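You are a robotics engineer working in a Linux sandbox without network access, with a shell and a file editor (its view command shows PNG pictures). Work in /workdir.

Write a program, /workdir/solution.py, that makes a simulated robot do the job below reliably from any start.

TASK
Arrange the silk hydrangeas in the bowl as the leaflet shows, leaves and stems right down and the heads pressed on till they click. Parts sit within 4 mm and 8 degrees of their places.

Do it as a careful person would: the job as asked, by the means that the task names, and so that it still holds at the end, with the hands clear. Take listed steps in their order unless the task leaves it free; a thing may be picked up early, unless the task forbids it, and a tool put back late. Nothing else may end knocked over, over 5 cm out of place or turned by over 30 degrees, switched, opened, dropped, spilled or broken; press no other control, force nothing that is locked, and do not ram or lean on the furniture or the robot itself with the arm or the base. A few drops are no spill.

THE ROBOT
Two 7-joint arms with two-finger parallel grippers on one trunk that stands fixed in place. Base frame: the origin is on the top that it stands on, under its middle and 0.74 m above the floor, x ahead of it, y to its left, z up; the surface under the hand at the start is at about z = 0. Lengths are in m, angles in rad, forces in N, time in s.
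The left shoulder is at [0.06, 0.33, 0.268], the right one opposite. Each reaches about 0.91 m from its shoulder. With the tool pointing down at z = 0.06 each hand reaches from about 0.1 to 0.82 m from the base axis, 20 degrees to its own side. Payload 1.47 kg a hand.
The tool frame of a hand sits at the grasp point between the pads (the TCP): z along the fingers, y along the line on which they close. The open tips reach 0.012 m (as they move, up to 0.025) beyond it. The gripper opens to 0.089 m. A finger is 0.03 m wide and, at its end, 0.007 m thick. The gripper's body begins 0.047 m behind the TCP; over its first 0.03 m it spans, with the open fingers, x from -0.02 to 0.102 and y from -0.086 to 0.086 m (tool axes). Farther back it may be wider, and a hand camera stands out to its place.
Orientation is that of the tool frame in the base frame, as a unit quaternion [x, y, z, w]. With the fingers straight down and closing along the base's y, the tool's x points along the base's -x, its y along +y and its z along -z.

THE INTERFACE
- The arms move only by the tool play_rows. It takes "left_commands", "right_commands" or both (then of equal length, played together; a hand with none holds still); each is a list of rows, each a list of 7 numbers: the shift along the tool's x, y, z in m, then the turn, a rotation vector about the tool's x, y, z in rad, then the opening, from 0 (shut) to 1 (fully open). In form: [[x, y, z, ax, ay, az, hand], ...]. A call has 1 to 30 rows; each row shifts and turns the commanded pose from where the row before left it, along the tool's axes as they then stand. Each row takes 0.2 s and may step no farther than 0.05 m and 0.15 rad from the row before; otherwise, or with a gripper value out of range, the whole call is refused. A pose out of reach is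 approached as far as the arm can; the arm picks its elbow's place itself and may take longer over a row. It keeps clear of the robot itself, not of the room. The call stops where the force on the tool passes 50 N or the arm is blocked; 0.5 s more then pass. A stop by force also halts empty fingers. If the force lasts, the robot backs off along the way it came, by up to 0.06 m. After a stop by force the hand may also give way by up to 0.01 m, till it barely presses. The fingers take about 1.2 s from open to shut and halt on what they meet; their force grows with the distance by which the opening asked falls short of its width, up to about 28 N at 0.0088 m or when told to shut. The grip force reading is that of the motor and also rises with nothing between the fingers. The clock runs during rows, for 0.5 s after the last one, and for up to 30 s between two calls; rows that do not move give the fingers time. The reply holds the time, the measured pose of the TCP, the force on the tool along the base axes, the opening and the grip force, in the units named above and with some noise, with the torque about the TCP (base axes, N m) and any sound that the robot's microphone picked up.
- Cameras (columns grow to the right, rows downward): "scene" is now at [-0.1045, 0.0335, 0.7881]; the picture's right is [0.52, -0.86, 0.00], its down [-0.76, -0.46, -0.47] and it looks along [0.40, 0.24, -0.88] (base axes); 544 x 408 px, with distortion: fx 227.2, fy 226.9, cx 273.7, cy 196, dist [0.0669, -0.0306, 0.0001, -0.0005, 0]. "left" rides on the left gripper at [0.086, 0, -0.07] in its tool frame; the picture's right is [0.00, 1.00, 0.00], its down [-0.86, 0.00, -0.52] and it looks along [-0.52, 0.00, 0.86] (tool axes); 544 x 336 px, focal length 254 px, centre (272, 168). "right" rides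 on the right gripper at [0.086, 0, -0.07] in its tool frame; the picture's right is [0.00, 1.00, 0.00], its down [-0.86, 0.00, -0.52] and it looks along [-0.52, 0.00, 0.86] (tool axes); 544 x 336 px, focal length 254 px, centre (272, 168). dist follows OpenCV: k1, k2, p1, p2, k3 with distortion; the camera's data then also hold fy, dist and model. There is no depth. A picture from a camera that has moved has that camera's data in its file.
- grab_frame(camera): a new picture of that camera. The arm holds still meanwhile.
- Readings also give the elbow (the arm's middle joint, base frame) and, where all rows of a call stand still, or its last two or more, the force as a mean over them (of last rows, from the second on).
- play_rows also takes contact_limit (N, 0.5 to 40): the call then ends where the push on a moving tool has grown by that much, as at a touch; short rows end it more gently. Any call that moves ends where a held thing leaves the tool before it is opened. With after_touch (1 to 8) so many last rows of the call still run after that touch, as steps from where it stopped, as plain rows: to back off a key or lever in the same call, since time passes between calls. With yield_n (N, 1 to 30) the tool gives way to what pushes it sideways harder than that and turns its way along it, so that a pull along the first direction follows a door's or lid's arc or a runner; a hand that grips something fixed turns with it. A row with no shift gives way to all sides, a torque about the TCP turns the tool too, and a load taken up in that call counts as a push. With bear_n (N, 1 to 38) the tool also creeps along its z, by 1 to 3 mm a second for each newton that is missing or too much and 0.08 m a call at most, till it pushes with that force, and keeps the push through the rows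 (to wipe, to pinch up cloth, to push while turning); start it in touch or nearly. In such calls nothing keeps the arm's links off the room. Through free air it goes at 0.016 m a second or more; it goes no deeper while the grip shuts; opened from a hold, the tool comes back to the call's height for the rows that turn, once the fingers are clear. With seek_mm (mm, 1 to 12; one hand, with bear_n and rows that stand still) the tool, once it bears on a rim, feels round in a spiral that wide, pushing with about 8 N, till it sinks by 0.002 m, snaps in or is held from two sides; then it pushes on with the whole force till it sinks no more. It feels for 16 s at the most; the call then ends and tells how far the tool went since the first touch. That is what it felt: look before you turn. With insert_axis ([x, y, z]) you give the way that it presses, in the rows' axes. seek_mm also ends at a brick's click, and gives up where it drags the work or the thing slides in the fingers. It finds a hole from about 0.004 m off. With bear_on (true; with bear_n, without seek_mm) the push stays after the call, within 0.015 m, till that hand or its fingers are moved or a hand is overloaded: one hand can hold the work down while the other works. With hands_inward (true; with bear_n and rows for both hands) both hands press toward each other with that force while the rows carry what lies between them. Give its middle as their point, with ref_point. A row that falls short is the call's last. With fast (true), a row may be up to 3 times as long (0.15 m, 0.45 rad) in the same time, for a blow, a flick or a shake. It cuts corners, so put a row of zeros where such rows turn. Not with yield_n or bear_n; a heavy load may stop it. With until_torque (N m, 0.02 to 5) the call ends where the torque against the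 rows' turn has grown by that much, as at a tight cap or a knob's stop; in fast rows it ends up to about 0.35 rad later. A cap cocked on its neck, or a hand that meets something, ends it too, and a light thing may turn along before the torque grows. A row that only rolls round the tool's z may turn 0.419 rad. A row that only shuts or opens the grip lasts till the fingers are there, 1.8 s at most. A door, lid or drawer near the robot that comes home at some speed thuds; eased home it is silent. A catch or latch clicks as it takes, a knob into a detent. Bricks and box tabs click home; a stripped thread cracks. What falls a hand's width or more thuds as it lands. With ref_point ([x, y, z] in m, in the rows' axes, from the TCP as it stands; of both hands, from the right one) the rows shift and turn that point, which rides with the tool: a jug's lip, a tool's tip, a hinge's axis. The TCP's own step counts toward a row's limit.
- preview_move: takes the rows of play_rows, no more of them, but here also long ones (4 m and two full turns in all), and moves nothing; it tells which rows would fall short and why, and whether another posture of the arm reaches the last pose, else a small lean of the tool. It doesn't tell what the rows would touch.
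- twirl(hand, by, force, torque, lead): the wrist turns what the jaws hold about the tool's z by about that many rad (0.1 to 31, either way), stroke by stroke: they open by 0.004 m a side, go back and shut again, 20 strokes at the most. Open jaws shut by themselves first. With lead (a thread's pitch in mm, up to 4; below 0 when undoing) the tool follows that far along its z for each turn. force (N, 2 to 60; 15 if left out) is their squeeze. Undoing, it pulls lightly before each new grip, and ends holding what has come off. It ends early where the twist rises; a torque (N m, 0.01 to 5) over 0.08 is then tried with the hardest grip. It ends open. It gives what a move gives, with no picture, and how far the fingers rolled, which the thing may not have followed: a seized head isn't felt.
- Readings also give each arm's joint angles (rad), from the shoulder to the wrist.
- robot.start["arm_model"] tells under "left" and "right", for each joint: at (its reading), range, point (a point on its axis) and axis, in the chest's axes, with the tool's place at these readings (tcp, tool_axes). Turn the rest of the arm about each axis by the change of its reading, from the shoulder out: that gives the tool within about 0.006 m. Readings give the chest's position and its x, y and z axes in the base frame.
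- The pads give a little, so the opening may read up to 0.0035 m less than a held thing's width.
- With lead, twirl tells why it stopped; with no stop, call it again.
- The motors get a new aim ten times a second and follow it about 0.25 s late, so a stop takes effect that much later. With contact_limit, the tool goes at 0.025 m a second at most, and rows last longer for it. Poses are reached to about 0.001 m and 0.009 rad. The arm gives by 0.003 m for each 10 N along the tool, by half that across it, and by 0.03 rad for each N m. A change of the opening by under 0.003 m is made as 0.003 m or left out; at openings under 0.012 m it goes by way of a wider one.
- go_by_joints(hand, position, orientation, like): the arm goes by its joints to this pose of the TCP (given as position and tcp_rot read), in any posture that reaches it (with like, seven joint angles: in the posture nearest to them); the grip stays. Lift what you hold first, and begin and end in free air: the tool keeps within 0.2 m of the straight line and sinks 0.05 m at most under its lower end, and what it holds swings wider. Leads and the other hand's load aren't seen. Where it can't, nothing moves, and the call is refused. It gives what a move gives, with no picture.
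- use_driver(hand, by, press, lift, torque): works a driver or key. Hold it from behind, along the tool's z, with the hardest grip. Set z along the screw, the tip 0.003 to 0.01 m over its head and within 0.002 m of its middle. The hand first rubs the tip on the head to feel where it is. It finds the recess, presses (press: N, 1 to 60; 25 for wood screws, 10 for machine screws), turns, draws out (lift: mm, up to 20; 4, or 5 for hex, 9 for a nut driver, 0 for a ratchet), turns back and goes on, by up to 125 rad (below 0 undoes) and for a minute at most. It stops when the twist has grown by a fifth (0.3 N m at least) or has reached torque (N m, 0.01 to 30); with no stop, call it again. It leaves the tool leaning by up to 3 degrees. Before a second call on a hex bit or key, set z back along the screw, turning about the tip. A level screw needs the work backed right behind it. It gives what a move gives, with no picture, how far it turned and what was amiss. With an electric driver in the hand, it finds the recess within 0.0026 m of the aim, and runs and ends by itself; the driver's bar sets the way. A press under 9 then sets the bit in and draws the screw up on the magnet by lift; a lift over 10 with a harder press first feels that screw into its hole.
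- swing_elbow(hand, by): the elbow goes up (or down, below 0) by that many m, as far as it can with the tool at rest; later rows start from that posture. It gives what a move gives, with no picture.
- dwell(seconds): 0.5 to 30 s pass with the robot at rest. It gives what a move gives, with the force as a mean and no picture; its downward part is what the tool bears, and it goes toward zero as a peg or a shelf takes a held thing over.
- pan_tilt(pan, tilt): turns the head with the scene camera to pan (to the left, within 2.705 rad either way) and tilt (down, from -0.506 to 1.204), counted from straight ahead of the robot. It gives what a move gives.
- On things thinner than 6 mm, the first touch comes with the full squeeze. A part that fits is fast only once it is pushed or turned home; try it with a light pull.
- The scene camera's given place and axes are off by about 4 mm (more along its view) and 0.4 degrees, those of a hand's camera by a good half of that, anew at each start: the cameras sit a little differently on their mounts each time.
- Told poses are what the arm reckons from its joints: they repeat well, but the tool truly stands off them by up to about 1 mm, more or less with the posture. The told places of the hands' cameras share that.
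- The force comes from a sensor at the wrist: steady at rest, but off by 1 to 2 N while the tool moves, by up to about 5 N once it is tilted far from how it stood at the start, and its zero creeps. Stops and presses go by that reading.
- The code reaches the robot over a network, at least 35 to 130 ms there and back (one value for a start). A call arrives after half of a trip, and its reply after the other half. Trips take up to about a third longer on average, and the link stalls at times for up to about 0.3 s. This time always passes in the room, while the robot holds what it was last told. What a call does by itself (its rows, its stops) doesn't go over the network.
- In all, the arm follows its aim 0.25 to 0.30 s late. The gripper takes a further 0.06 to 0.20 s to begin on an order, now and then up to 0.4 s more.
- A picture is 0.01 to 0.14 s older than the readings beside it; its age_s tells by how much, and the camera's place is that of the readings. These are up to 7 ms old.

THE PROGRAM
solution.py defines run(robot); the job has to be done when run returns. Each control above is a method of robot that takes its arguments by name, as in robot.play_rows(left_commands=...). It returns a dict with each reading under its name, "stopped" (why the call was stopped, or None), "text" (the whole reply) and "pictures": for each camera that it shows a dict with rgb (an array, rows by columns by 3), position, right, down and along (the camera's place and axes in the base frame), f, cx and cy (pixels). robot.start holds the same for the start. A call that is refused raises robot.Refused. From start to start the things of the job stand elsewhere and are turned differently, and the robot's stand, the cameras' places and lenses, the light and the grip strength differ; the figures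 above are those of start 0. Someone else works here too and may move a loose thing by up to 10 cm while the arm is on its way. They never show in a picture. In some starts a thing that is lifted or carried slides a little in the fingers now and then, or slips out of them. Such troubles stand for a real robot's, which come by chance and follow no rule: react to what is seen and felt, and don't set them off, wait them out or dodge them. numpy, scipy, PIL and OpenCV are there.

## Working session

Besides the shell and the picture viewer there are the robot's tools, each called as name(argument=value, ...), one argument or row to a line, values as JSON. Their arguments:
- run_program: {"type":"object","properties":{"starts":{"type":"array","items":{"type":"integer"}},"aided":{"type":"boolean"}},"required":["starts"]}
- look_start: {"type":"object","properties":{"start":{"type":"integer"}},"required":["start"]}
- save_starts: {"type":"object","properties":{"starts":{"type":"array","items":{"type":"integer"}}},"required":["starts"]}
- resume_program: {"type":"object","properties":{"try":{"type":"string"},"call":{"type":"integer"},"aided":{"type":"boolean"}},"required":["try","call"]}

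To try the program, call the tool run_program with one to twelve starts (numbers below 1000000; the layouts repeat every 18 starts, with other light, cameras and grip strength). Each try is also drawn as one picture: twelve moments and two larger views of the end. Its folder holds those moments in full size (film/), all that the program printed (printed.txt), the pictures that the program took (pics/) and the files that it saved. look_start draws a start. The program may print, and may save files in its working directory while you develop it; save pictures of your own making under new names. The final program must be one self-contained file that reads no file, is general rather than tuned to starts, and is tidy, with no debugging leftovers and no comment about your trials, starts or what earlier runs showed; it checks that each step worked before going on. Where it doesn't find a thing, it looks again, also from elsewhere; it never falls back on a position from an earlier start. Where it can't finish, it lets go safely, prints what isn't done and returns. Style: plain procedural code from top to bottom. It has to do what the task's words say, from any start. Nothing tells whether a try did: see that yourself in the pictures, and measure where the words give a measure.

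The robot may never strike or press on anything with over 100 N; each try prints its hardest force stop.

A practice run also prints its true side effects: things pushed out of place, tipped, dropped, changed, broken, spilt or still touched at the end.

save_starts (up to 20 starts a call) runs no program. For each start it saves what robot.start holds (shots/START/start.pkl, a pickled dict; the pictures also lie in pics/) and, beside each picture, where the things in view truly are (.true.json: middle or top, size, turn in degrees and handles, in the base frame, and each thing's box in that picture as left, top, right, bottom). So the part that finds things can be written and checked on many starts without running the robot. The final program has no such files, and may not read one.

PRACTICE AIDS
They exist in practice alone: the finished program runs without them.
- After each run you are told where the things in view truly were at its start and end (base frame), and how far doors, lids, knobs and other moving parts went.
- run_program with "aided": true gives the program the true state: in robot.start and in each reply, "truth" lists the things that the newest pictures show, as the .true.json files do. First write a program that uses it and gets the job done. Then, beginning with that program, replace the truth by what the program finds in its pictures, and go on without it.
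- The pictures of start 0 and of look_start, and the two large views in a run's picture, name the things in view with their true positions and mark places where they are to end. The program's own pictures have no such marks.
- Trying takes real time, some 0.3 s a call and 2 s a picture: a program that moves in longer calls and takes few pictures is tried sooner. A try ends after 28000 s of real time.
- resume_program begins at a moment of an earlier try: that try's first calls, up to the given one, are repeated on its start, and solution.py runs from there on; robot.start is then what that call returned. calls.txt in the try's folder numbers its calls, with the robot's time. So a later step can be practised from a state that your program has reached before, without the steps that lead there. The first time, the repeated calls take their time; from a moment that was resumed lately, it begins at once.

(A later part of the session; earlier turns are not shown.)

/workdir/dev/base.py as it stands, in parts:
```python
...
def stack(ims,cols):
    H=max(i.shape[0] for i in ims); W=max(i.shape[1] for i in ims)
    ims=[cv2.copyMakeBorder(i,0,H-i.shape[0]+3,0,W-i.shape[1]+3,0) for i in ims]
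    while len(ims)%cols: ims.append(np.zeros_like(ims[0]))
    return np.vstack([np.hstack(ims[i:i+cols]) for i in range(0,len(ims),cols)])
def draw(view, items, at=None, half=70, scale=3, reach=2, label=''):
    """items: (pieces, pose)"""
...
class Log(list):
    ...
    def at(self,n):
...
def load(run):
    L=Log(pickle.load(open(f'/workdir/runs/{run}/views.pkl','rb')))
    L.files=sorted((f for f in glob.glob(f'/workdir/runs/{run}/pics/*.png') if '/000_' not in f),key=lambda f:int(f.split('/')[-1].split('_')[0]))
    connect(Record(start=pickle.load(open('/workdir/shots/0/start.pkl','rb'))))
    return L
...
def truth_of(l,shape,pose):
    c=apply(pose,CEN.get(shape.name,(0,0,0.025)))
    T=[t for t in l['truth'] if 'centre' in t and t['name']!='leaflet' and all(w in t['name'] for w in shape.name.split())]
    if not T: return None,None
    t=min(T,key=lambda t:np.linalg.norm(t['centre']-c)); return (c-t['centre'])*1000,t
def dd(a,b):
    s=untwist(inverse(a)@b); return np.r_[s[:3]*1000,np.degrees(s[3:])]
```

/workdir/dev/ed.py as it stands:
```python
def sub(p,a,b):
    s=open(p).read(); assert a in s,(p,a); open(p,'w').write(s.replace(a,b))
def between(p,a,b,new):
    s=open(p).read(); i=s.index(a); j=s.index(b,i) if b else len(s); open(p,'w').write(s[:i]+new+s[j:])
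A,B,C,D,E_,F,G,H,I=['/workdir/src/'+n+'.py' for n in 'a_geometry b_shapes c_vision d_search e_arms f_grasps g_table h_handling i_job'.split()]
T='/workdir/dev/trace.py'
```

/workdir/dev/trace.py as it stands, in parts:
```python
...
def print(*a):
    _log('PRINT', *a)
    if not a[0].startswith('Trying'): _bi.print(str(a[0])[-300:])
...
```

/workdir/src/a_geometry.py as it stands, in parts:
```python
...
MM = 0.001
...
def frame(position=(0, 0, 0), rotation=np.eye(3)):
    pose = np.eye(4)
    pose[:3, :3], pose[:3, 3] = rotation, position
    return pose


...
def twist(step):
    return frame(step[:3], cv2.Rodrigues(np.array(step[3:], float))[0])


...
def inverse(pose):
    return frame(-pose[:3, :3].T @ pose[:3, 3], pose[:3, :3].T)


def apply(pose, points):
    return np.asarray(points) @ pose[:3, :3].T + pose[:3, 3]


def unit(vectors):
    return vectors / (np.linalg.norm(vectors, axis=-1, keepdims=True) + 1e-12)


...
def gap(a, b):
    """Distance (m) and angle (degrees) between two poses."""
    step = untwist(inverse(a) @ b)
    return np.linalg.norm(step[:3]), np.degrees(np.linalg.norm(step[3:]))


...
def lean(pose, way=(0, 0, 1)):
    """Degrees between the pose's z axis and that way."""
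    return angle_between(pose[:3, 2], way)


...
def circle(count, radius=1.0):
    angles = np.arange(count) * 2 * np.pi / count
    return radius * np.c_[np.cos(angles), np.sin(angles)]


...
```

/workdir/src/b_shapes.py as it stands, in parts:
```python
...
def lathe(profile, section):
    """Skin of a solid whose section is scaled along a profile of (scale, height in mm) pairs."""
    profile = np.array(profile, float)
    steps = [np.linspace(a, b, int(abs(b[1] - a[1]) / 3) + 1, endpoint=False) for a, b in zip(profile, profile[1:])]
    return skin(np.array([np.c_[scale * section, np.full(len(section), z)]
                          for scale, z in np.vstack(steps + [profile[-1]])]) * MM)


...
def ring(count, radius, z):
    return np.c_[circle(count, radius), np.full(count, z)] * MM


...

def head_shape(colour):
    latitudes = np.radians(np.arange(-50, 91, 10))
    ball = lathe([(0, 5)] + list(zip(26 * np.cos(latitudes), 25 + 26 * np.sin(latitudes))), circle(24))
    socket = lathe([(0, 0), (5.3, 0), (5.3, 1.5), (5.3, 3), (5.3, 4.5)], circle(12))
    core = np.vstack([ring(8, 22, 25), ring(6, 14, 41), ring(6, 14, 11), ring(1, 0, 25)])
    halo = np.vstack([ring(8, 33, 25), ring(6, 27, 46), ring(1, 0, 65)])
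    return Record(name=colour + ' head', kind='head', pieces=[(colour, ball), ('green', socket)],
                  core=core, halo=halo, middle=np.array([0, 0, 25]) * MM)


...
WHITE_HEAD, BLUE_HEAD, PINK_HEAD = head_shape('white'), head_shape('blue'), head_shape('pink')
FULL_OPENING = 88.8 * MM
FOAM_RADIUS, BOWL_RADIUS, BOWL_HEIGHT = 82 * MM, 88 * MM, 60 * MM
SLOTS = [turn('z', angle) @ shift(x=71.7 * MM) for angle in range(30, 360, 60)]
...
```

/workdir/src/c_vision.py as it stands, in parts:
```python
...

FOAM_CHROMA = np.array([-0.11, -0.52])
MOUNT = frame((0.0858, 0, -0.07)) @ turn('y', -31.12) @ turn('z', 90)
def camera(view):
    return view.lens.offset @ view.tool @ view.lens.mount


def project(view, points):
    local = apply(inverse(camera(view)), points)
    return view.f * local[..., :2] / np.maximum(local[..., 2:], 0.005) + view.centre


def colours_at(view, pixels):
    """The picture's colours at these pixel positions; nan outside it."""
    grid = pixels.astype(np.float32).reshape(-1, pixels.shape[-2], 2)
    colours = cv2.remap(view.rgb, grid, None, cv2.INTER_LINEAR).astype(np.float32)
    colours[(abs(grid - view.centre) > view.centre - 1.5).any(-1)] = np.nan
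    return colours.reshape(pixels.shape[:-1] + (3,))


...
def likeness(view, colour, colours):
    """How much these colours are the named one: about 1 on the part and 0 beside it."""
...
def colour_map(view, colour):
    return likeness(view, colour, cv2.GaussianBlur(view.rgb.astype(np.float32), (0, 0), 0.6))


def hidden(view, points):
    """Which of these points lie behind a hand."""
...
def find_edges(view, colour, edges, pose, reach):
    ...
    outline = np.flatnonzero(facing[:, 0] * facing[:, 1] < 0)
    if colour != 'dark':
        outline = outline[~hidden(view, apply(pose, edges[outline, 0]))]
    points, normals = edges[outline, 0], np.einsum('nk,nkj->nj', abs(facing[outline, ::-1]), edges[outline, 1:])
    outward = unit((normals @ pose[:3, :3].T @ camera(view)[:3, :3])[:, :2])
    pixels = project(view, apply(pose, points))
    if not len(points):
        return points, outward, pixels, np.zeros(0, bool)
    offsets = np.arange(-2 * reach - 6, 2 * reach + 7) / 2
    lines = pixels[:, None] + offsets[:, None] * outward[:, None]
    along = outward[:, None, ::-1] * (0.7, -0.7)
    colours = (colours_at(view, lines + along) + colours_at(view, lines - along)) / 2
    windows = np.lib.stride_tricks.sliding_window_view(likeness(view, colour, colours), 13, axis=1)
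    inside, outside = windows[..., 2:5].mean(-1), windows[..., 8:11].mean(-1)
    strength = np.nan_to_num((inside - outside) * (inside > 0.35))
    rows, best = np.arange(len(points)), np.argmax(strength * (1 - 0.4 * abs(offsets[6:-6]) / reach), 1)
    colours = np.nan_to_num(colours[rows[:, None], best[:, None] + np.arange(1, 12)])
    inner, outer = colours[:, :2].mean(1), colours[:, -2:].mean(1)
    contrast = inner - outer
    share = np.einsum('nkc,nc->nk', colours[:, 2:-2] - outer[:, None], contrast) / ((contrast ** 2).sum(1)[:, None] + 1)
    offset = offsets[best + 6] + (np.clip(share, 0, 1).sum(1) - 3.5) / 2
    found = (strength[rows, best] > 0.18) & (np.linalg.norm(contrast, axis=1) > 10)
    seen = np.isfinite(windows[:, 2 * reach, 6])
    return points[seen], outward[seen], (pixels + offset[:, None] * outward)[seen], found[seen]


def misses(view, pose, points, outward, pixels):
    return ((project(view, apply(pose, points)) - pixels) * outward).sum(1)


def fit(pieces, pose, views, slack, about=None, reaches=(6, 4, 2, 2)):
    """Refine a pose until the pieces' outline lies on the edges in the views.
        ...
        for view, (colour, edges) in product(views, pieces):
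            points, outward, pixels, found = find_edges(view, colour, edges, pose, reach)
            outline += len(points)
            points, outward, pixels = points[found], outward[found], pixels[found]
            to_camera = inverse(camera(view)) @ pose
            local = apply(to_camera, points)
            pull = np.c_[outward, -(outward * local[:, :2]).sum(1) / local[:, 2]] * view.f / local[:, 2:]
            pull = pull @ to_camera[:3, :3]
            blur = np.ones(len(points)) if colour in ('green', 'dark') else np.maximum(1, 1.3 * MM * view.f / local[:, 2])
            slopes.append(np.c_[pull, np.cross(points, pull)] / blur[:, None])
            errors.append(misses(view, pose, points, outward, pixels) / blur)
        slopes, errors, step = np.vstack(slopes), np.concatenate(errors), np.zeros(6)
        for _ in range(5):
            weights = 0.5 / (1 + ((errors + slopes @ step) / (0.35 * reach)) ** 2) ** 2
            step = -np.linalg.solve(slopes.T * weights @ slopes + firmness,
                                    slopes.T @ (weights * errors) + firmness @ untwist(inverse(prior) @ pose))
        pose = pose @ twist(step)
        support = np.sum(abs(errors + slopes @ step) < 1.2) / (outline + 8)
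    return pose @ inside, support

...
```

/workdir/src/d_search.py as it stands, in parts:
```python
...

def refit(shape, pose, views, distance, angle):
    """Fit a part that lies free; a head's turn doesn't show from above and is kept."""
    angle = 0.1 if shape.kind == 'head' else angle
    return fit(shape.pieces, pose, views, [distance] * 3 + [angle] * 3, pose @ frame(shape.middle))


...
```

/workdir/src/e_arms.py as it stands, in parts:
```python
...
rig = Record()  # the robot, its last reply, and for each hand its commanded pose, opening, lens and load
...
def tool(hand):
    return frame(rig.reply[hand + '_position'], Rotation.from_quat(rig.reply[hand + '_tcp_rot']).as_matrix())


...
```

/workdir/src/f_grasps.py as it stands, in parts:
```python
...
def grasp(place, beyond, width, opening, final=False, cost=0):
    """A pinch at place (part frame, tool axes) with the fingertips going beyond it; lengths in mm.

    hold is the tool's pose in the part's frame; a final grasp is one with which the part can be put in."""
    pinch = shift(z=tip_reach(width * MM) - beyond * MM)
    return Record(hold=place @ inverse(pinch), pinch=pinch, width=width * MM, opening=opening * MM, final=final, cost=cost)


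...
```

```bash
cd /workdir; cat > dev/u4.py <<'E'
import cv2, json, numpy as np
ims=[]
for s in range(18):
    im=cv2.imread(f'shots/{s}/pics/000_scene.png'); j=json.load(open(f'shots/{s}/pics/000_scene.json'))
    if s==0: print(j)
    R=np.array([j['right'],j['down'],j['along']]); p=np.array(j['position'])
    K=np.array([[j['f'],0,j['cx']],[0,j.get('fy',j['f']),j['cy']],[0,0,1]])
    u,v=np.meshgrid(np.linspace(0.62,0.08,540),np.linspace(1,0,330))
    P=np.stack([0.53+0.193*v,u,0.265*v],-1).reshape(-1,3)
    q=cv2.projectPoints((P-p)@R.T,np.zeros(3),np.zeros(3),K,np.array(j.get('dist',[0]*5),float))[0].reshape(330,540,2).astype(np.float32)
    o=cv2.remap(im,q,None,cv2.INTER_CUBIC); cv2.putText(o,str(s),(3,20),0,0.7,(0,0,255),2); ims.append(cv2.resize(o,(450,275),interpolation=cv2.INTER_AREA))
ims+=[ims[0]*0]*2
cv2.imwrite('dev/v.png',np.vstack([np.hstack(ims[i:i+4]) for i in range(0,20,4)]))
E
python3 dev/u4.py
```

```text
{'position': [-0.1045, 0.0335, 0.7881], 'right': [0.5168, -0.8561, 0.0], 'down': [-0.7565, -0.4567, -0.4681], 'along': [0.4008, 0.2419, -0.8837], 'f': 227.2, 'cx': 273.7, 'cy': 196.0, 'fy': 226.9, 'dist': [0.0669, -0.0306, 0.0001, -0.0005, 0], 'model': 'radial', 'age_s': 0.033}
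```

View /workdir/dev/v.png

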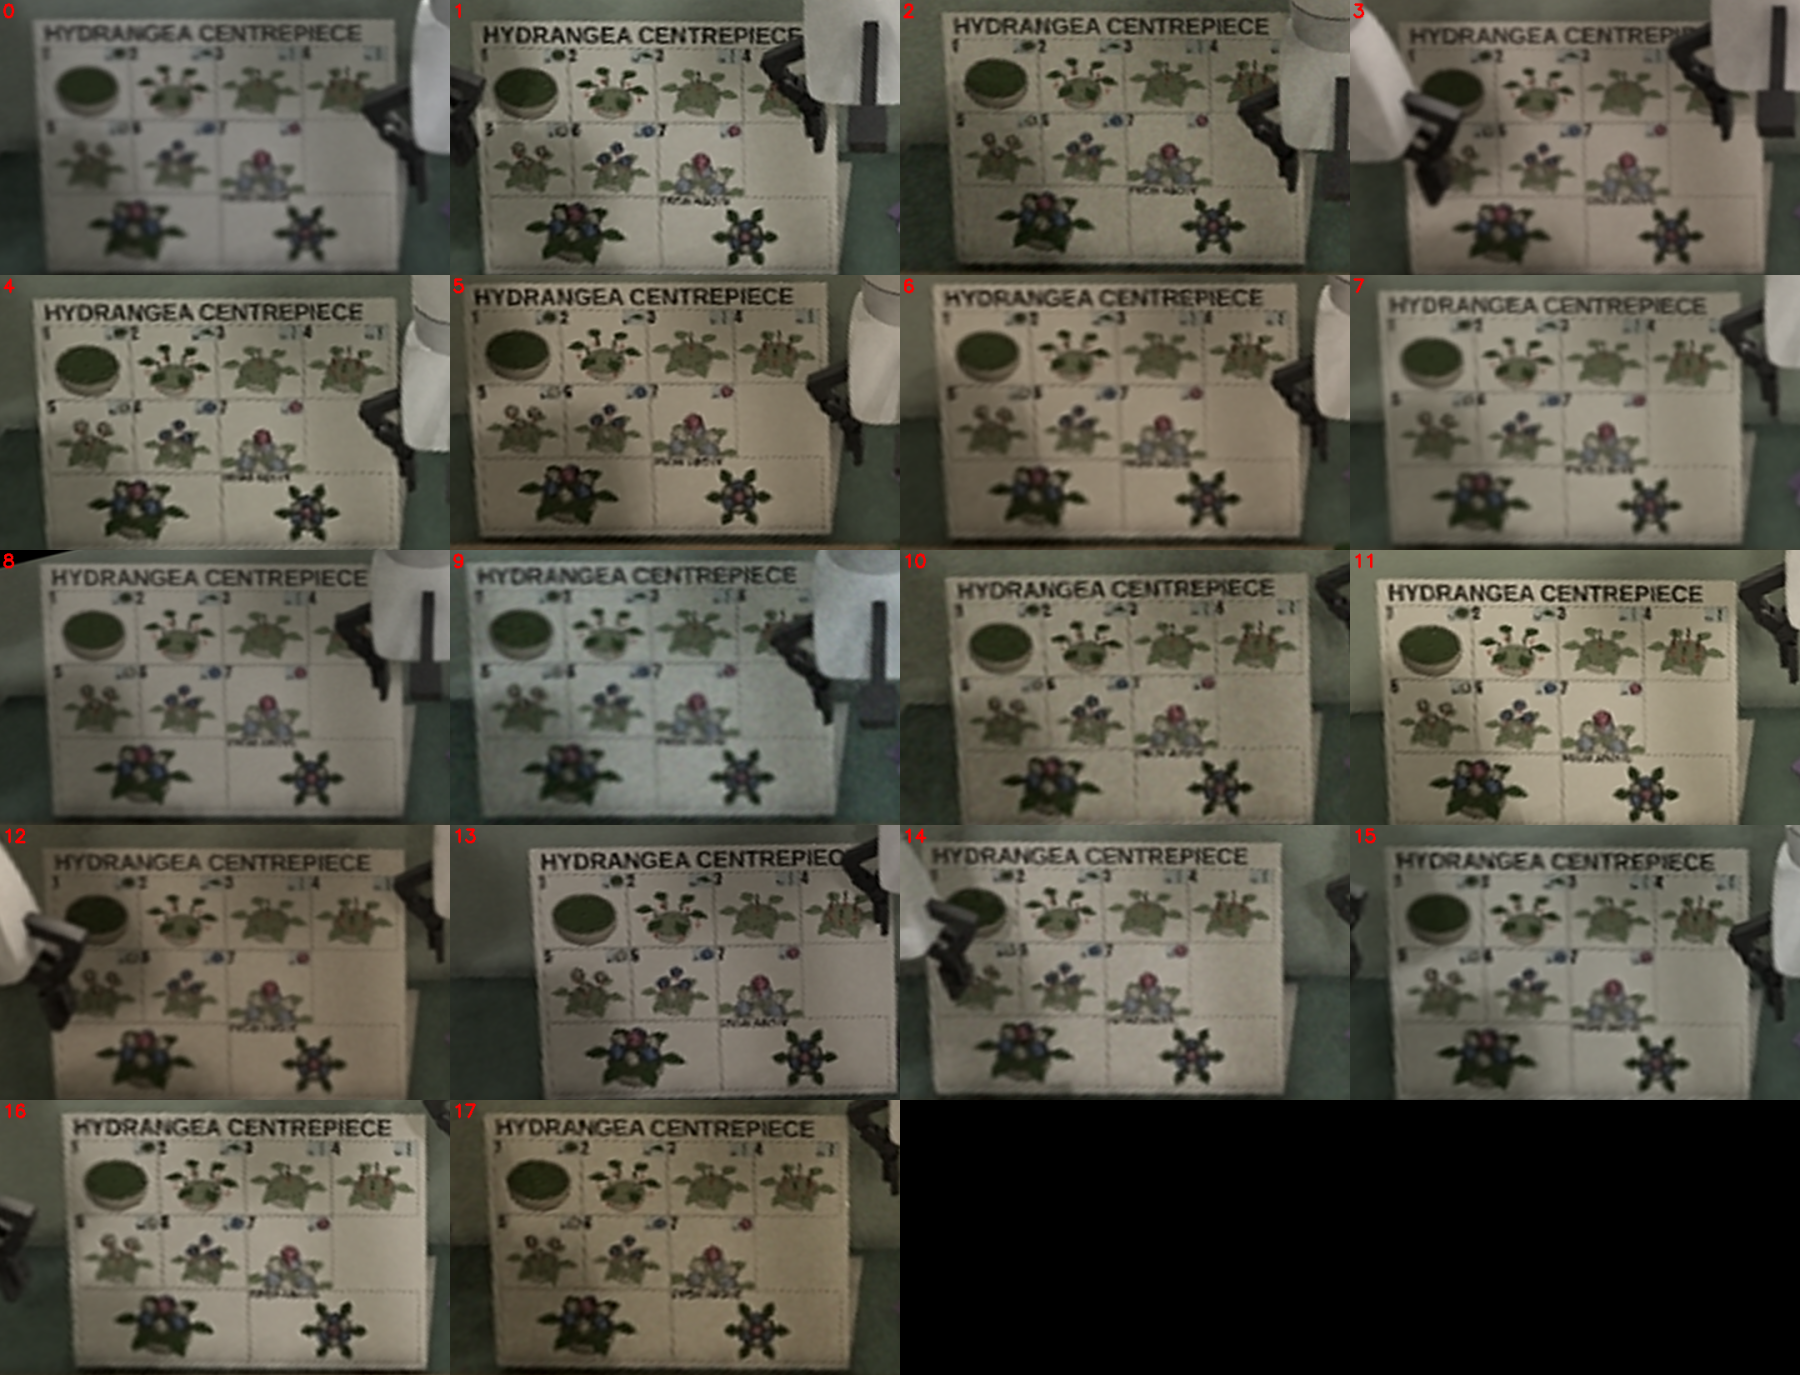

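```bash
cd /workdir; cat > dev/u5.py <<'E'
exec(open('/workdir/dev/base.py').read())
import collections
R=collections.defaultdict(list)
for run in ('012_start1','012_start2','012_start5','012_start7'):
    L=load(run)
    for n,l in enumerate(L):
        v=None
        for t in l['truth']:
            col=[c for c in ('blue','pink','white') if c in t['name']]
            if not col or 'centre' not in t or t['tilt']>1: continue
            v=v or L.at(n)
            c=np.array(t['centre']); eye=camera(v)[:3,3]; d=np.linalg.norm(eye-c)
            if d>0.33: continue
            w=unit(eye-c); elev=np.degrees(np.arcsin(w[2]))
            a=unit(np.cross((0,0,1),w)); b=np.cross(w,a)
            for ang in range(-80,91,10):
              for s in (1,-1):
                dirn=s*a*np.cos(np.radians(ang))+b*np.sin(np.radians(ang))
                rr=np.arange(16,36,0.25)
                P=c+rr[:,None]*MM*dirn
                if hidden(v,P[[20,60]]).any(): continue
                k=likeness(v,col[0],colours_at(v,project(v,P)[None])[0])
                if not np.isfinite(k).all() or k[:8].mean()<0.7 or k[-12:].max()>0.2: continue
                r=16+0.25*np.clip(k/k[:8].mean(),0,1).sum()
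                r=r*np.cos(np.arctan(r*MM/d))
                R[(col[0]=='white',int((elev+10)//20)*20,ang)].append(r)
for wh in (False,True):
  for e in (0,20,40,60,80):
    print(wh,e,' '.join('%d:%.1f'%(a,np.median(R[wh,e,a])) if len(R[wh,e,a])>3 else '%d:-'%a for a in range(-80,91,10)), len(R[wh,e,0]), np.std(R[wh,e,0]) if R[wh,e,0] else '')
E
python3 dev/u5.py
```

```text
Traceback (most recent call last):
  File "/workdir/dev/u5.py", line 10, in <module>
    if not col or 'centre' not in t or t['tilt']>1: continue
                                       ~^^^^^^^^
KeyError: 'tilt'
```

```bash
cd /workdir; sed -i "s/t\['tilt'\]>1/t.get('tilt',9)>1 or 'leaflet' in t['name']/" dev/u5.py; python3 dev/u5.py; python3 - <<'E'
exec(open('/workdir/dev/base.py').read())
L=load('012_start5')
names={}
for l in L:
    for t in l['truth']: names.setdefault(t['name'],t)
for k,t in names.items(): print(k,{a:b for a,b in t.items() if a!='name'})
E
```

```text
False 0 -80:20.5 -70:19.9 -60:19.9 -50:22.7 -40:24.4 -30:25.4 -20:27.3 -10:27.4 0:27.9 10:27.8 20:29.0 30:28.3 40:29.0 50:27.6 60:27.5 70:25.9 80:26.9 90:26.1 16 1.3682984897516355
False 20 -80:23.1 -70:21.5 -60:21.6 -50:23.2 -40:25.1 -30:26.0 -20:26.4 -10:26.9 0:28.4 10:27.7 20:25.3 30:25.6 40:26.4 50:26.0 60:26.3 70:25.7 80:25.1 90:24.5 31 1.799846607318527
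False 40 -80:25.9 -70:26.2 -60:26.1 -50:26.5 -40:27.8 -30:27.4 -20:27.1 -10:27.2 0:27.3 10:28.1 20:28.4 30:27.4 40:26.5 50:27.1 60:26.9 70:26.1 80:25.9 90:24.7 26 1.0822382006669882
False 60 -80:27.0 -70:27.3 -60:27.2 -50:27.6 -40:27.7 -30:27.6 -20:27.4 -10:27.3 0:27.3 10:27.7 20:27.8 30:28.0 40:28.0 50:28.3 60:28.1 70:28.0 80:27.9 90:27.3 135 1.6327604412910575
False 80 -80:27.6 -70:27.3 -60:26.4 -50:26.7 -40:28.1 -30:28.8 -20:29.1 -10:28.3 0:27.3 10:27.7 20:28.5 30:28.2 40:28.0 50:28.5 60:28.2 70:27.7 80:27.8 90:27.1 53 1.5395168291946055
True 0 -80:- -70:- -60:- -50:- -40:- -30:- -20:- -10:- 0:- 10:- 20:- 30:- 40:- 50:- 60:- 70:- 80:- 90:- 0 
True 20 -80:20.9 -70:23.1 -60:23.1 -50:23.9 -40:25.3 -30:26.1 -20:27.1 -10:27.9 0:27.8 10:28.0 20:27.9 30:28.4 40:28.7 50:26.8 60:27.5 70:28.9 80:29.3 90:- 70 3.3063713141326883
True 40 -80:25.2 -70:25.6 -60:26.5 -50:26.3 -40:26.5 -30:26.9 -20:27.5 -10:27.5 0:28.4 10:28.7 20:29.0 30:28.7 40:28.1 50:27.8 60:27.7 70:27.5 80:27.4 90:27.4 38 2.573080384508679
True 60 -80:27.1 -70:27.0 -60:27.0 -50:27.4 -40:27.3 -30:27.4 -20:27.4 -10:27.4 0:28.3 10:28.8 20:28.9 30:28.8 40:28.8 50:28.1 60:28.8 70:28.8 80:28.5 90:28.4 63 1.47637000545673
True 80 -80:27.1 -70:26.6 -60:26.6 -50:27.0 -40:27.4 -30:27.9 -20:28.6 -10:28.1 0:28.0 10:28.3 20:27.8 30:28.1 40:28.6 50:29.3 60:29.8 70:28.9 80:28.6 90:29.0 20 0.9260605895324147
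hydrangea leaf {'centre': [0.47, 0.058, 0.016], 'size': [0.094, 0.054, 0.045], 'yaw': 169.0, 'tilt': 8, 'foot_top_z': [-0.012, 0.045]}
long stem {'centre': [0.402, 0.098, 0.07], 'size': [0.012, 0.011, 0.105], 'yaw': -90.0, 'tilt': 0, 'foot_top_z': [0.017, 0.122]}
short stem {'centre': [0.222, 0.098, 0.052], 'size': [0.012, 0.011, 0.069], 'yaw': -90.0, 'tilt': 0, 'foot_top_z': [0.017, 0.086]}
blue hydrangea head {'centre': [0.242, 0.503, 0.049], 'size': [0.052, 0.052, 0.051], 'yaw': -90.0, 'tilt': 0, 'foot_top_z': [0.024, 0.075]}
white hydrangea head {'centre': [0.322, 0.503, 0.049], 'size': [0.052, 0.052, 0.051], 'yaw': -90.0, 'tilt': 0, 'foot_top_z': [0.024, 0.075]}
flower bowl {'centre': [0.297, 0.288, 0.046], 'size': [0.178, 0.175, 0.063], 'yaw': -90.0, 'tilt': 0, 'foot_top_z': [0.014, 0.077]}
flower work board {'centre': [0.357, 0.288, 0.019], 'size': [0.84, 0.31, 0.038], 'yaw': -90.0, 'tilt': 0, 'foot_top_z': [0.0, 0.038]}
purple face cloth {'centre': [0.606, -0.021, 0.027], 'corners': [[0.563, 0.051, 0.034], [0.572, -0.138, 0.021], [0.625, -0.108, 0.027], [0.63, 0.092, 0.003]], 'top_z': 0.076, 'own_corners': [[0.63, 0.092, 0.003], [0.665, -0.027, 0.005], [0.569, -0.134, 0.003], [0.666, 0.002, 0.039]], 'lies_open': 0.22}
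pink hydrangea head {'centre': [0.322, 0.583, 0.049], 'size': [0.052, 0.052, 0.051], 'yaw': -90.0, 'tilt': 0, 'foot_top_z': [0.024, 0.075]}
```

```bash
cd /workdir; sed -n '160,236p' runs/012_start0/out.txt | cut -c1-170 | grep -v "close\|play"; ls runs/012_start0 runs/012_start0/film; grep -h "left the\|held thing" runs/01[01]_start*/out.txt | head -3 | cut -c1-330
```

```text
 512.7    found white head 0.46 [242.  662.4  50.4] 0 ERR [ 0.  -0.6  1.4] tilt 0.0/0
 512.7 PICK white head ('left', 12, 0, [242.0, 662.0, 50.0], 'tilt 0')
 520.4    refit pick_up v125 1 0.42 [-0.8  0.6  0.9  0.   0.  -0. ] ERR [-0.8  0.1  2.3] tilt 0.0/0
 520.4    refit pick_up v125 5 0.45 [-0.   0.1  0.   0.  -0.  -0. ] ERR [ 0.  -0.5  1.4] tilt 0.0/0
 532.2    hold inspect v127 2 0.37 [ 1.4 -0.   0.  -0.   1.   0. ] ERR [ 1.4 -0.5  1.3] tilt 1.0/1
 535.9    hold inspect v129 2 0.39 [-1.1  0.2 -1.9  0.1  8.1 -0. ] ERR [ 2.1  0.5 -0.8] tilt 8.1/1
 535.9 SET_DOWN left
 549.1 PRINT Trying again: the white head in the left hand could not be made out.
 549.1 survey [436.9 -12.1  72.5] view 130 cpu 22
 563.9    found white head 0.55 [531.7 -15.   23.3] 0 ERR [-1.3  0.  -3.7] tilt 0.0/150
 563.9 PICK white head ('left', 12, 0, [322.0, 662.0, 51.0], 'tilt 0')
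 566.5    refit pick_up v134 1 0.40 [ 0.6  0.7  1.2  0.   0.  -0. ] ERR [ 0.9 -0.4  2.9] tilt 0.0/0
 566.5    refit pick_up v134 5 0.50 [-0.1  0.1  0.   0.  -0.  -0. ] ERR [ 0.2 -1.   1.7] tilt 0.0/0
 583.8    hold inspect v136 2 0.34 [ 1.2 -0.1  0.6  0.   1.   0. ] ERR [ 1.3 -0.2  1.3] tilt 0.8/1
 587.6    hold inspect v138 2 0.38 [-1.5  0.2 -1.6  0.1  7.9 -0. ] ERR [ 1.6 -0.  -1.2] tilt 7.6/1
 587.6 SET_DOWN left
 603.0 PRINT Trying again: the white head in the left hand could not be made out.
 603.0 survey [266.9 -12.1  72.5] view 139 cpu 23
 617.9    found white head 0.52 [268.2 -13.1  40.2] 0 no truth
 617.9 PICK white head ('left', 12, 0, [322.0, 503.0, 51.0], 'tilt 0')
 619.6    refit pick_up v143 1 0.37 [ 0.4  1.6  0.5  0.  -0.  -0. ] no truth
 619.6    refit pick_up v143 5 0.52 [-0.   0.6  0.7 -0.  -0.   0. ] no truth
 634.2    hold inspect v145 2 0.34 [-1.  -0.1  0.2 -0.1  7.7 -0. ] no truth
 638.1    hold inspect v147 2 0.36 [-2.9  0.1 -2.4  0.1  8.  -0. ] no truth
 638.1 SET_DOWN left
 651.5 PRINT Trying again: the white head in the left hand could not be made out.
 651.5 survey [436.9  87.9  72.5] view 148 cpu 25
 667.1    found white head 0.51 [270.1 -11.5  42.1] 0 no truth
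 667.1    found white head 0.51 [482.2  96.5  38.6] 0 no truth
 667.1    found white head 0.48 [532.2 -14.7  24.4] 0 ERR [-0.8  0.3 -2.6] tilt 0.0/150
 667.1 PICK white head ('left', 12, 0, [482.0, 96.0, 39.0], 'tilt 0')
 674.1    refit pick_up v152 1 0.57 [-0.5  0.8  0.9  0.   0.  -0. ] no truth
 674.1    refit pick_up v152 5 0.52 [-0.3  0.3  0.4  0.  -0.  -0. ] no truth
 691.3    hold inspect v154 2 0.32 [-7.5  0.   1.   0.  19.9 -0. ] no truth
 695.3    hold inspect v156 2 0.43 [ 5.4  0.   1.5 -0.  -9.7  0. ] no truth
 695.3   put_in [-60.0, 0.0, 30.0] yaw -180
 697.4    hold put_in v158 2 0.51 [-0.9 -0.  -1.   0.1  0.1  0. ] 
 699.9    sink 7 high 11.9 False [ 1.5 -0.5] [-0.7 -0.5  1.7] True
 701.9 PRINT Trying again: the white head stopped 12 mm above its seat.
 707.3    hold inspect v160 2 0.28 [ 0.4  0.   0.8 -0.   1.3  0. ] 
 711.8    hold inspect v162 2 0.40 [-0.2 -0.  -0.2  0.   0.3  0.1] 
 711.8   put_in [-60.0, 0.0, 30.0] yaw 180
 713.6    hold put_in v164 2 0.50 [-0.7  0.  -0.3  0.   0.4  0. ] 
 717.1    sink 7 high 11.7 False [ 1.3 -0. ] [-0.6 -0.8  1.1] True
 718.3 PRINT Trying again: the white head stopped 12 mm above its seat.
 723.5    hold inspect v166 2 0.29 [-4.7 -0.   1.  -0.  10.3 -0. ] 
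 727.3    hold inspect v168 2 0.40 [-0.  -0.   0.6  0.   0.3  0. ] 
 727.3   put_in [-60.0, 0.0, 30.0] yaw 180
 729.1    hold put_in v170 2 0.50 [-0.7  0.  -0.5  0.   0.4  0. ] 
 731.7    sink 7 high 12.3 False [ 1.  -0.1] [-0.7 -0.6  1.5] True
 732.9 PRINT Trying again: the white head stopped 12 mm above its seat.
 738.1    hold inspect v172 2 0.31 [-4.6 -0.   0.3 -0.  10.4  0. ] 
 741.9    hold inspect v174 2 0.39 [-4.6  0.   0.4  0.  10.4 -0. ] 
 741.9 SET_DOWN left
 755.3 PRINT Trying again: the white head in the left hand could not be made out.
 755.3 survey [436.9  87.9  72.5] view 175 cpu 30
 769.5    found white head 0.49 [269.9 -12.3  41.7] 0 ERR [0.9 0.7 2.7] tilt 0.0/0
 769.5    found white head 0.49 [468.6  99.   36.5] 0 no truth
 769.5    found white head 0.47 [532.2 -15.3  24.3] 0 ERR [-0.8 -0.3 -2.7] tilt 0.0/150
 769.5 PICK white head ('left', 12, 0, [469.0, 99.0, 37.0], 'tilt 0')
 775.3    refit pick_up v179 1 0.42 [-0.7 -0.5  1.2  0.   0.  -0. ] no truth
 775.3    refit pick_up v179 5 0.47 [-0.4 -0.2  0.7 -0.   0.  -0. ] no truth
 791.2    hold inspect v181 2 0.28 [ 6.2 -0.1  1.2  0.  -9.2 -0. ] no truth
 795.0    hold inspect v183 2 0.26 [ 6.7 -0.1  2.   0.  -9.3 -0. ] no truth
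 795.0 SET_DOWN left
 804.9 PRINT Traceback (most recent call last):
  File "solution.py", line 1261, in run
runs/012_start0:
calls.txt
film
film.png
out.txt
pics
printed.txt
solution.py
views.pkl

runs/012_start0/film:
00_0s.png
01_38s.png
02_65s.png
03_100s.png
04_145s.png
05_206s.png
06_255s.png
07_356s.png
08_493s.png
09_642s.png
10_712s.png
11_805s.png
1159.7   swing right False [ 53.4 -24.6 -77.2 -54.4 -71.9  49.3] ['heard: thud', 'stopped (right hand): the held thing left the tool; the commanded pose is now the measured one']
```

```bash
cd /workdir; cp -r src /tmp/src_012; python3 - <<'E'
exec(open('/workdir/dev/ed.py').read())
between(B,"def head_shape","    core = np.vstack([ring(8, 22","""def head_shape(colour):
    latitudes = np.radians(np.arange(-60, 91, 10))
    ball = lathe([(0, 5.5)] + list(zip(27.8 * np.cos(latitudes), 26.7 + 24.5 * np.sin(latitudes))), circle(24))
    socket = lathe([(0, 0)] + [(5.3, z) for z in range(5)], circle(20))
""")
sub(B,"FOAM_RADIUS, BOWL_RADIUS, BOWL_HEIGHT = 82 * MM, 88 * MM, 60 * MM","FOAM_RADIUS = 82 * MM")
sub(C,"""    offsets = np.arange(-2 * reach - 6, 2 * reach + 7) / 2
    lines = pixels[:, None] + offsets[:, None] * outward[:, None]
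    along = outward[:, None, ::-1] * (0.7, -0.7)
""","""    grain = 1 if colour in ('green', 'dark') else max(1, RAGGEDNESS * view.f / np.linalg.norm(eye))
    offsets = np.arange(-2 * reach - 6, 2 * reach + 7) / 2
    lines = pixels[:, None] + grain * offsets[:, None] * outward[:, None]
    along = grain * outward[:, None, ::-1] * (0.7, -0.7)
""")
sub(C,"    return points[seen], outward[seen], (pixels + offset[:, None] * outward)[seen], found[seen]","    return points[seen], outward[seen] / grain, (pixels + grain * offset[:, None] * outward)[seen], found[seen]")
sub(C,"""            blur = np.ones(len(points)) if colour in ('green', 'dark') else np.maximum(1, 1.3 * MM * view.f / local[:, 2])
            slopes.append(np.c_[pull, np.cross(points, pull)] / blur[:, None])
            errors.append(misses(view, pose, points, outward, pixels) / blur)
""","""            slopes.append(np.c_[pull, np.cross(points, pull)])
            errors.append(misses(view, pose, points, outward, pixels))
""")
sub(C,"FOAM_CHROMA = ","RAGGEDNESS = 1.6 * MM  # of a head's petals; its outline is matched in steps of this size instead of pixels\nFOAM_CHROMA = ")
sub(D,"def refit(",'''def turn_to_socket(pose, views):
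    """A head's pose, turned about its middle if the views show its green socket well away from where it should be."""
    middle, ways = apply(pose, WHITE_HEAD.middle), unit(np.random.default_rng(0).normal(size=(1200, 3)))
    points, votes = middle - 23 * MM * ways, np.zeros(len(ways))
    for view in views:
        in_sight = (ways @ unit(camera(view)[:3, 3] - middle) < 0.15) & ~hidden(view, points)
        votes += in_sight * np.nan_to_num(likeness(view, 'green', colours_at(view, project(view, points))) - 0.55)
    scores = np.array([votes[close].mean() for close in cKDTree(ways).query_ball_point(ways, 0.2)])
    way = ways[np.argmax(scores)]
    if scores.max() < 0.2 or scores[ways @ pose[:3, 2] > 0.97].max() > 0.6 * scores.max():
        return pose
    swing = unit(np.cross(pose[:3, 2], way)) * np.radians(lean(pose, way))
    return twist(np.r_[middle, swing]) @ frame(-middle) @ pose


def refit(''')
E
cat > dev/u6.py <<'E'
exec(open('/workdir/dev/base.py').read())
# heads: survey/pick supports and in-hand fits
for run in sys.argv[1:]:
    L=load(run)
    for n,l in enumerate(L):
        if l['who']=='inspect' and l['load'] and 'head' in l['load'][1] and l['hand']=='left' and L[n-2]['who']!='inspect':
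            v=L.at(n); p=rig.load['left']; side=L.view(n-1); views=[side,v]
            pose=rig.lens['left'].offset@tool('left'); pinch=pose@p.grasp.pinch; exp=pose@inverse(p.grasp.hold)
            ball,sb=fit(p.shape.pieces[:1],exp,views,(3,.4,3,.1,.1,.1),pinch)
            g=turn_to_socket(ball,views)
            seen,s=fit(p.shape.pieces,g,views,(2,.4,3,2,2,2),pinch,(6,3,2,2))
            ss=max(fit(p.shape.pieces[1:],seen,[w],[.1]*6,reaches=(2,))[1] for w in views)
            e,t=truth_of(l,p.shape,seen)
            print(run[4:],n,p.shape.name[:5],'ball %.2f all %.2f sock %.2f'%(sb,s,ss),'turned %.0f'%gap(g,ball)[1],dd(exp,seen),e,t and t['tilt'])
E
python3 dev/u6.py 012_start0 012_start1 012_start2 012_start5 012_start7
```

```text
start0 127 white ball 0.31 all 0.35 sock 0.69 turned 0 [ 0.9 -0.  -2.6 -0.   0.5 -0. ] [ 0.7 -0.5 -1.3] 1
start0 136 white ball 0.34 all 0.36 sock 0.69 turned 0 [ 0.1 -0.1 -2.5 -0.  -0.   0. ] [-0.3 -0.2 -1.8] 1
start0 145 white ball 0.33 all 0.34 sock 0.58 turned 0 [-0.2  0.  -3.5 -0.   0.4 -0.1] [-31.7 301.4 182.3] 0
start0 154 white ball 0.27 all 0.36 sock 0.54 turned 103 [-25.   -2.6  30.4 -11.5 101.8   0. ] [-32.2 300.7 186.4] 0
start0 160 white ball 0.27 all 0.30 sock 0.54 turned 106 [-23.7  -2.7  32.  -12.1 104.9   0.1] None None
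start0 166 white ball 0.25 all 0.34 sock 0.54 turned 105 [-22.8  -9.3  31.1 -40.8  96.5   0. ] None None
start0 172 white ball 0.34 all 0.30 sock 0.50 turned 113 [-24.3  -2.8  33.5 -14.1 111.7  -0.1] None None
start0 181 white ball 0.40 all 0.24 sock 0.04 turned 160 [   8.7   -2.2   48.9  -43.8 -154.2    0.1] [-31.7 299.9 186.7] 0
start1 115 white ball 0.44 all 0.43 sock 0.69 turned 0 [ 0.1 -0.1 -1.2 -0.2  0.1 -0. ] [  -4.7 -375.5  173.8] 0
start1 122 white ball 0.47 all 0.46 sock 0.69 turned 0 [ 1.3 -0.  -2.6  0.   0.2 -0.1] [-0.1 -0.  -1. ] 0
start1 129 white ball 0.47 all 0.50 sock 0.69 turned 0 [-0.6 -0.1 -3.3 -0.1 -0.3 -0. ] [   0.4 -102.7   93. ] 0
start1 136 blue  ball 0.80 all 0.70 sock 0.69 turned 0 [ 1.7 -0.  -1.3  0.2 -0.1 -0.1] [ 0.3 -0.3 -1.1] 0
start1 140 blue  ball 0.80 all 0.70 sock 0.69 turned 0 [ 1.8  0.1 -0.9  0.4  0.1 -0.1] [-0.  -0.9 -0.6] 0
start1 147 blue  ball 0.74 all 0.69 sock 0.69 turned 0 [ 0.6 -0.2 -0.5  0.  -0.   0.1] [-89.   51.6  95.8] 0
start1 154 blue  ball 0.70 all 0.70 sock 0.69 turned 0 [ 0.5 -0.2 -2.3 -0.2  0.2 -0.1] [-89.1 -52.5  94. ] 0
start1 161 pink  ball 0.75 all 0.67 sock 0.69 turned 0 [ 0.1 -0.1 -3.6 -0.   0.2  0. ] [ 0.1  0.1 -1.3] 0
start2 119 white ball 0.35 all 0.36 sock 0.69 turned 0 [-0.3 -0.1 -2.5 -0.1  0.8 -0. ] [ 0.4 -0.  -0.9] 0
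start2 128 white ball 0.52 all 0.49 sock 0.69 turned 0 [ 1.4 -0.1 -1.5 -0.  -0.4 -0. ] [92.6 54.3 94.4] 0
start2 135 white ball 0.51 all 0.49 sock 0.69 turned 0 [ 0.4 -0.1 -2.7  0.  -0.3 -0. ] [ 91.9 -50.8  92.8] 0
start2 142 blue  ball 0.79 all 0.71 sock 0.69 turned 0 [ 1.5  0.  -1.7  0.4  0.2 -0.1] [-0.1 -0.9  0.1] 1
start2 149 blue  ball 0.69 all 0.67 sock 0.69 turned 0 [-0.4  0.2 -1.4  0.3  0.8  0.2] [-89.8  52.3  94.7] 0
start2 156 blue  ball 0.66 all 0.63 sock 0.69 turned 0 [ 0.2 -0.5 -2.7 -0.6  0.8 -0.1] [-89.5 -52.   93.9] 0
start2 163 pink  ball 0.69 all 0.64 sock 0.69 turned 0 [-0.6 -0.1 -1.8 -0.1  0.6  0. ] [-0.1  0.2 -0.1] 0
start5 123 white ball 0.30 all 0.32 sock 0.69 turned 0 [ 0.5  0.  -1.   0.   0.7 -0. ] [ 0.6  0.4 -0.1] 1
start5 132 white ball 0.39 all 0.40 sock 0.69 turned 0 [ 0.8  0.  -0.9  0.2  0.1 -0. ] [89.8 52.2 94.8] 0
start5 141 white ball 0.30 all 0.33 sock 0.69 turned 0 [-0.3 -0.1 -3.  -0.   0.4 -0. ] [ 89.2 -50.7  92.6] 0
start5 150 blue  ball 0.79 all 0.71 sock 0.69 turned 0 [ 1.5  0.1 -1.2  0.5  0.5  0. ] [-1.  -0.7  0. ] 0
start5 154 blue  ball 0.74 all 0.68 sock 0.69 turned 0 [ 1.3  0.2 -1.6  0.4  0.2  0. ] [-0.3  0.  -0.9] 9
start5 161 blue  ball 0.74 all 0.63 sock 0.69 turned 0 [ 0.4  0.1 -0.8  0.3  0.3  0.1] [-89.7  53.2  93.7] 0
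start5 168 blue  ball 0.66 all 0.65 sock 0.69 turned 0 [-0.2 -0.4 -3.2 -0.5  0.7 -0.1] [-90.4 -50.9  90.9] 0
start5 175 pink  ball 0.72 all 0.67 sock 0.69 turned 0 [ 1.  -0.2 -1.9  0.   0.1 -0.1] [ 0.1  0.3 -0.9] 1
start7 115 white ball 0.46 all 0.46 sock 0.69 turned 0 [-1.5 -0.  -2.9  0.   0.4 -0. ] [-0.7  0.3  0.3] 0
start7 122 white ball 0.49 all 0.45 sock 0.62 turned 0 [-0.6 -0.1 -2.7  0.1  0.  -0.1] [91.  53.4 93.5] 0
start7 131 white ball 0.52 all 0.46 sock 0.69 turned 0 [-0.5 -0.  -4.4  0.1 -0.2 -0. ] [ 89.1 -52.6  90.9] 0
start7 138 blue  ball 0.66 all 0.62 sock 0.69 turned 0 [-1.6  0.1 -2.8  0.2  0.1  0. ] [ -44.8 -296.3  173.6] 0
start7 145 blue  ball 0.74 all 0.63 sock 0.69 turned 0 [ 0.7 -0.1 -2.4  0.1  0.3 -0. ] [ 0.  -0.1  0.5] 1
start7 152 blue  ball 0.71 all 0.66 sock 0.69 turned 0 [ 0.4 -0.2 -3.6 -0.2  0.1 -0.1] [   1.9 -102.7   92.5] 2
start7 159 pink  ball 0.71 all 0.67 sock 0.69 turned 0 [ 0.9 -0.2 -2.2 -0.   0.  -0. ] [-0.2  0.2  1.4] 1
```

```bash
cd /workdir; cat > dev/u7.py <<'E'
exec(open('/workdir/dev/base.py').read())
ims=[]
L=load('012_start0')
for n in (127,154,166,181):
    v=L.at(n); p=rig.load['left']; views=[L.view(n-1),v,L.view(n+1)]
    pose=rig.lens['left'].offset@tool('left'); pinch=pose@p.grasp.pinch; exp=pose@inverse(p.grasp.hold)
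    ball,sb=fit(p.shape.pieces[:1],exp,views,(3,.4,3,.1,.1,.1),pinch)
    g=turn_to_socket(ball,views)
    seen,s=fit(p.shape.pieces,g,views,(2,.4,3,6,6,6),pinch,(6,3,2,2))
    print(n,dd(exp,seen),[fit(p.shape.pieces[1:],seen,[w],[.1]*6,reaches=(2,))[1] for w in views])
    for w,k in zip(views,(0,1,0)):
        ims.append(draw(w,[(p.shape.pieces,seen)],apply(seen,p.shape.middle),half=90 if k else 45,scale=2 if k else 4,label=str(n)))
    w=copy=Record(**vars(v)); w.rgb=np.dstack([(colour_map(v,'white')*255).astype(np.uint8)]*3)
    ims.append(draw(w,[],apply(seen,p.shape.middle),half=90,scale=2))
cv2.imwrite('/workdir/dev/v.png',stack(ims,4))
E
python3 dev/u7.py
```

```text
127 [ 0.5 -0.5 -2.6 -1.   1.4  0. ] [np.float64(0.6923076923076923), np.float64(0.0), np.float64(0.6153846153846154)]
154 [-24.9  -0.4  30.4  -2.4 100.8  -0.1] [np.float64(0.5384615384615384), np.float64(0.0), np.float64(0.0)]
166 [-22.5  -9.3  31.  -39.2  94.7   0.5] [np.float64(0.5384615384615384), np.float64(0.0), np.float64(0.0)]
181 [   3.7   -0.4   51.2  -29.9 -171.8   -0.3] [np.float64(0.0), np.float64(0.34615384615384615), np.float64(0.6153846153846154)]
```

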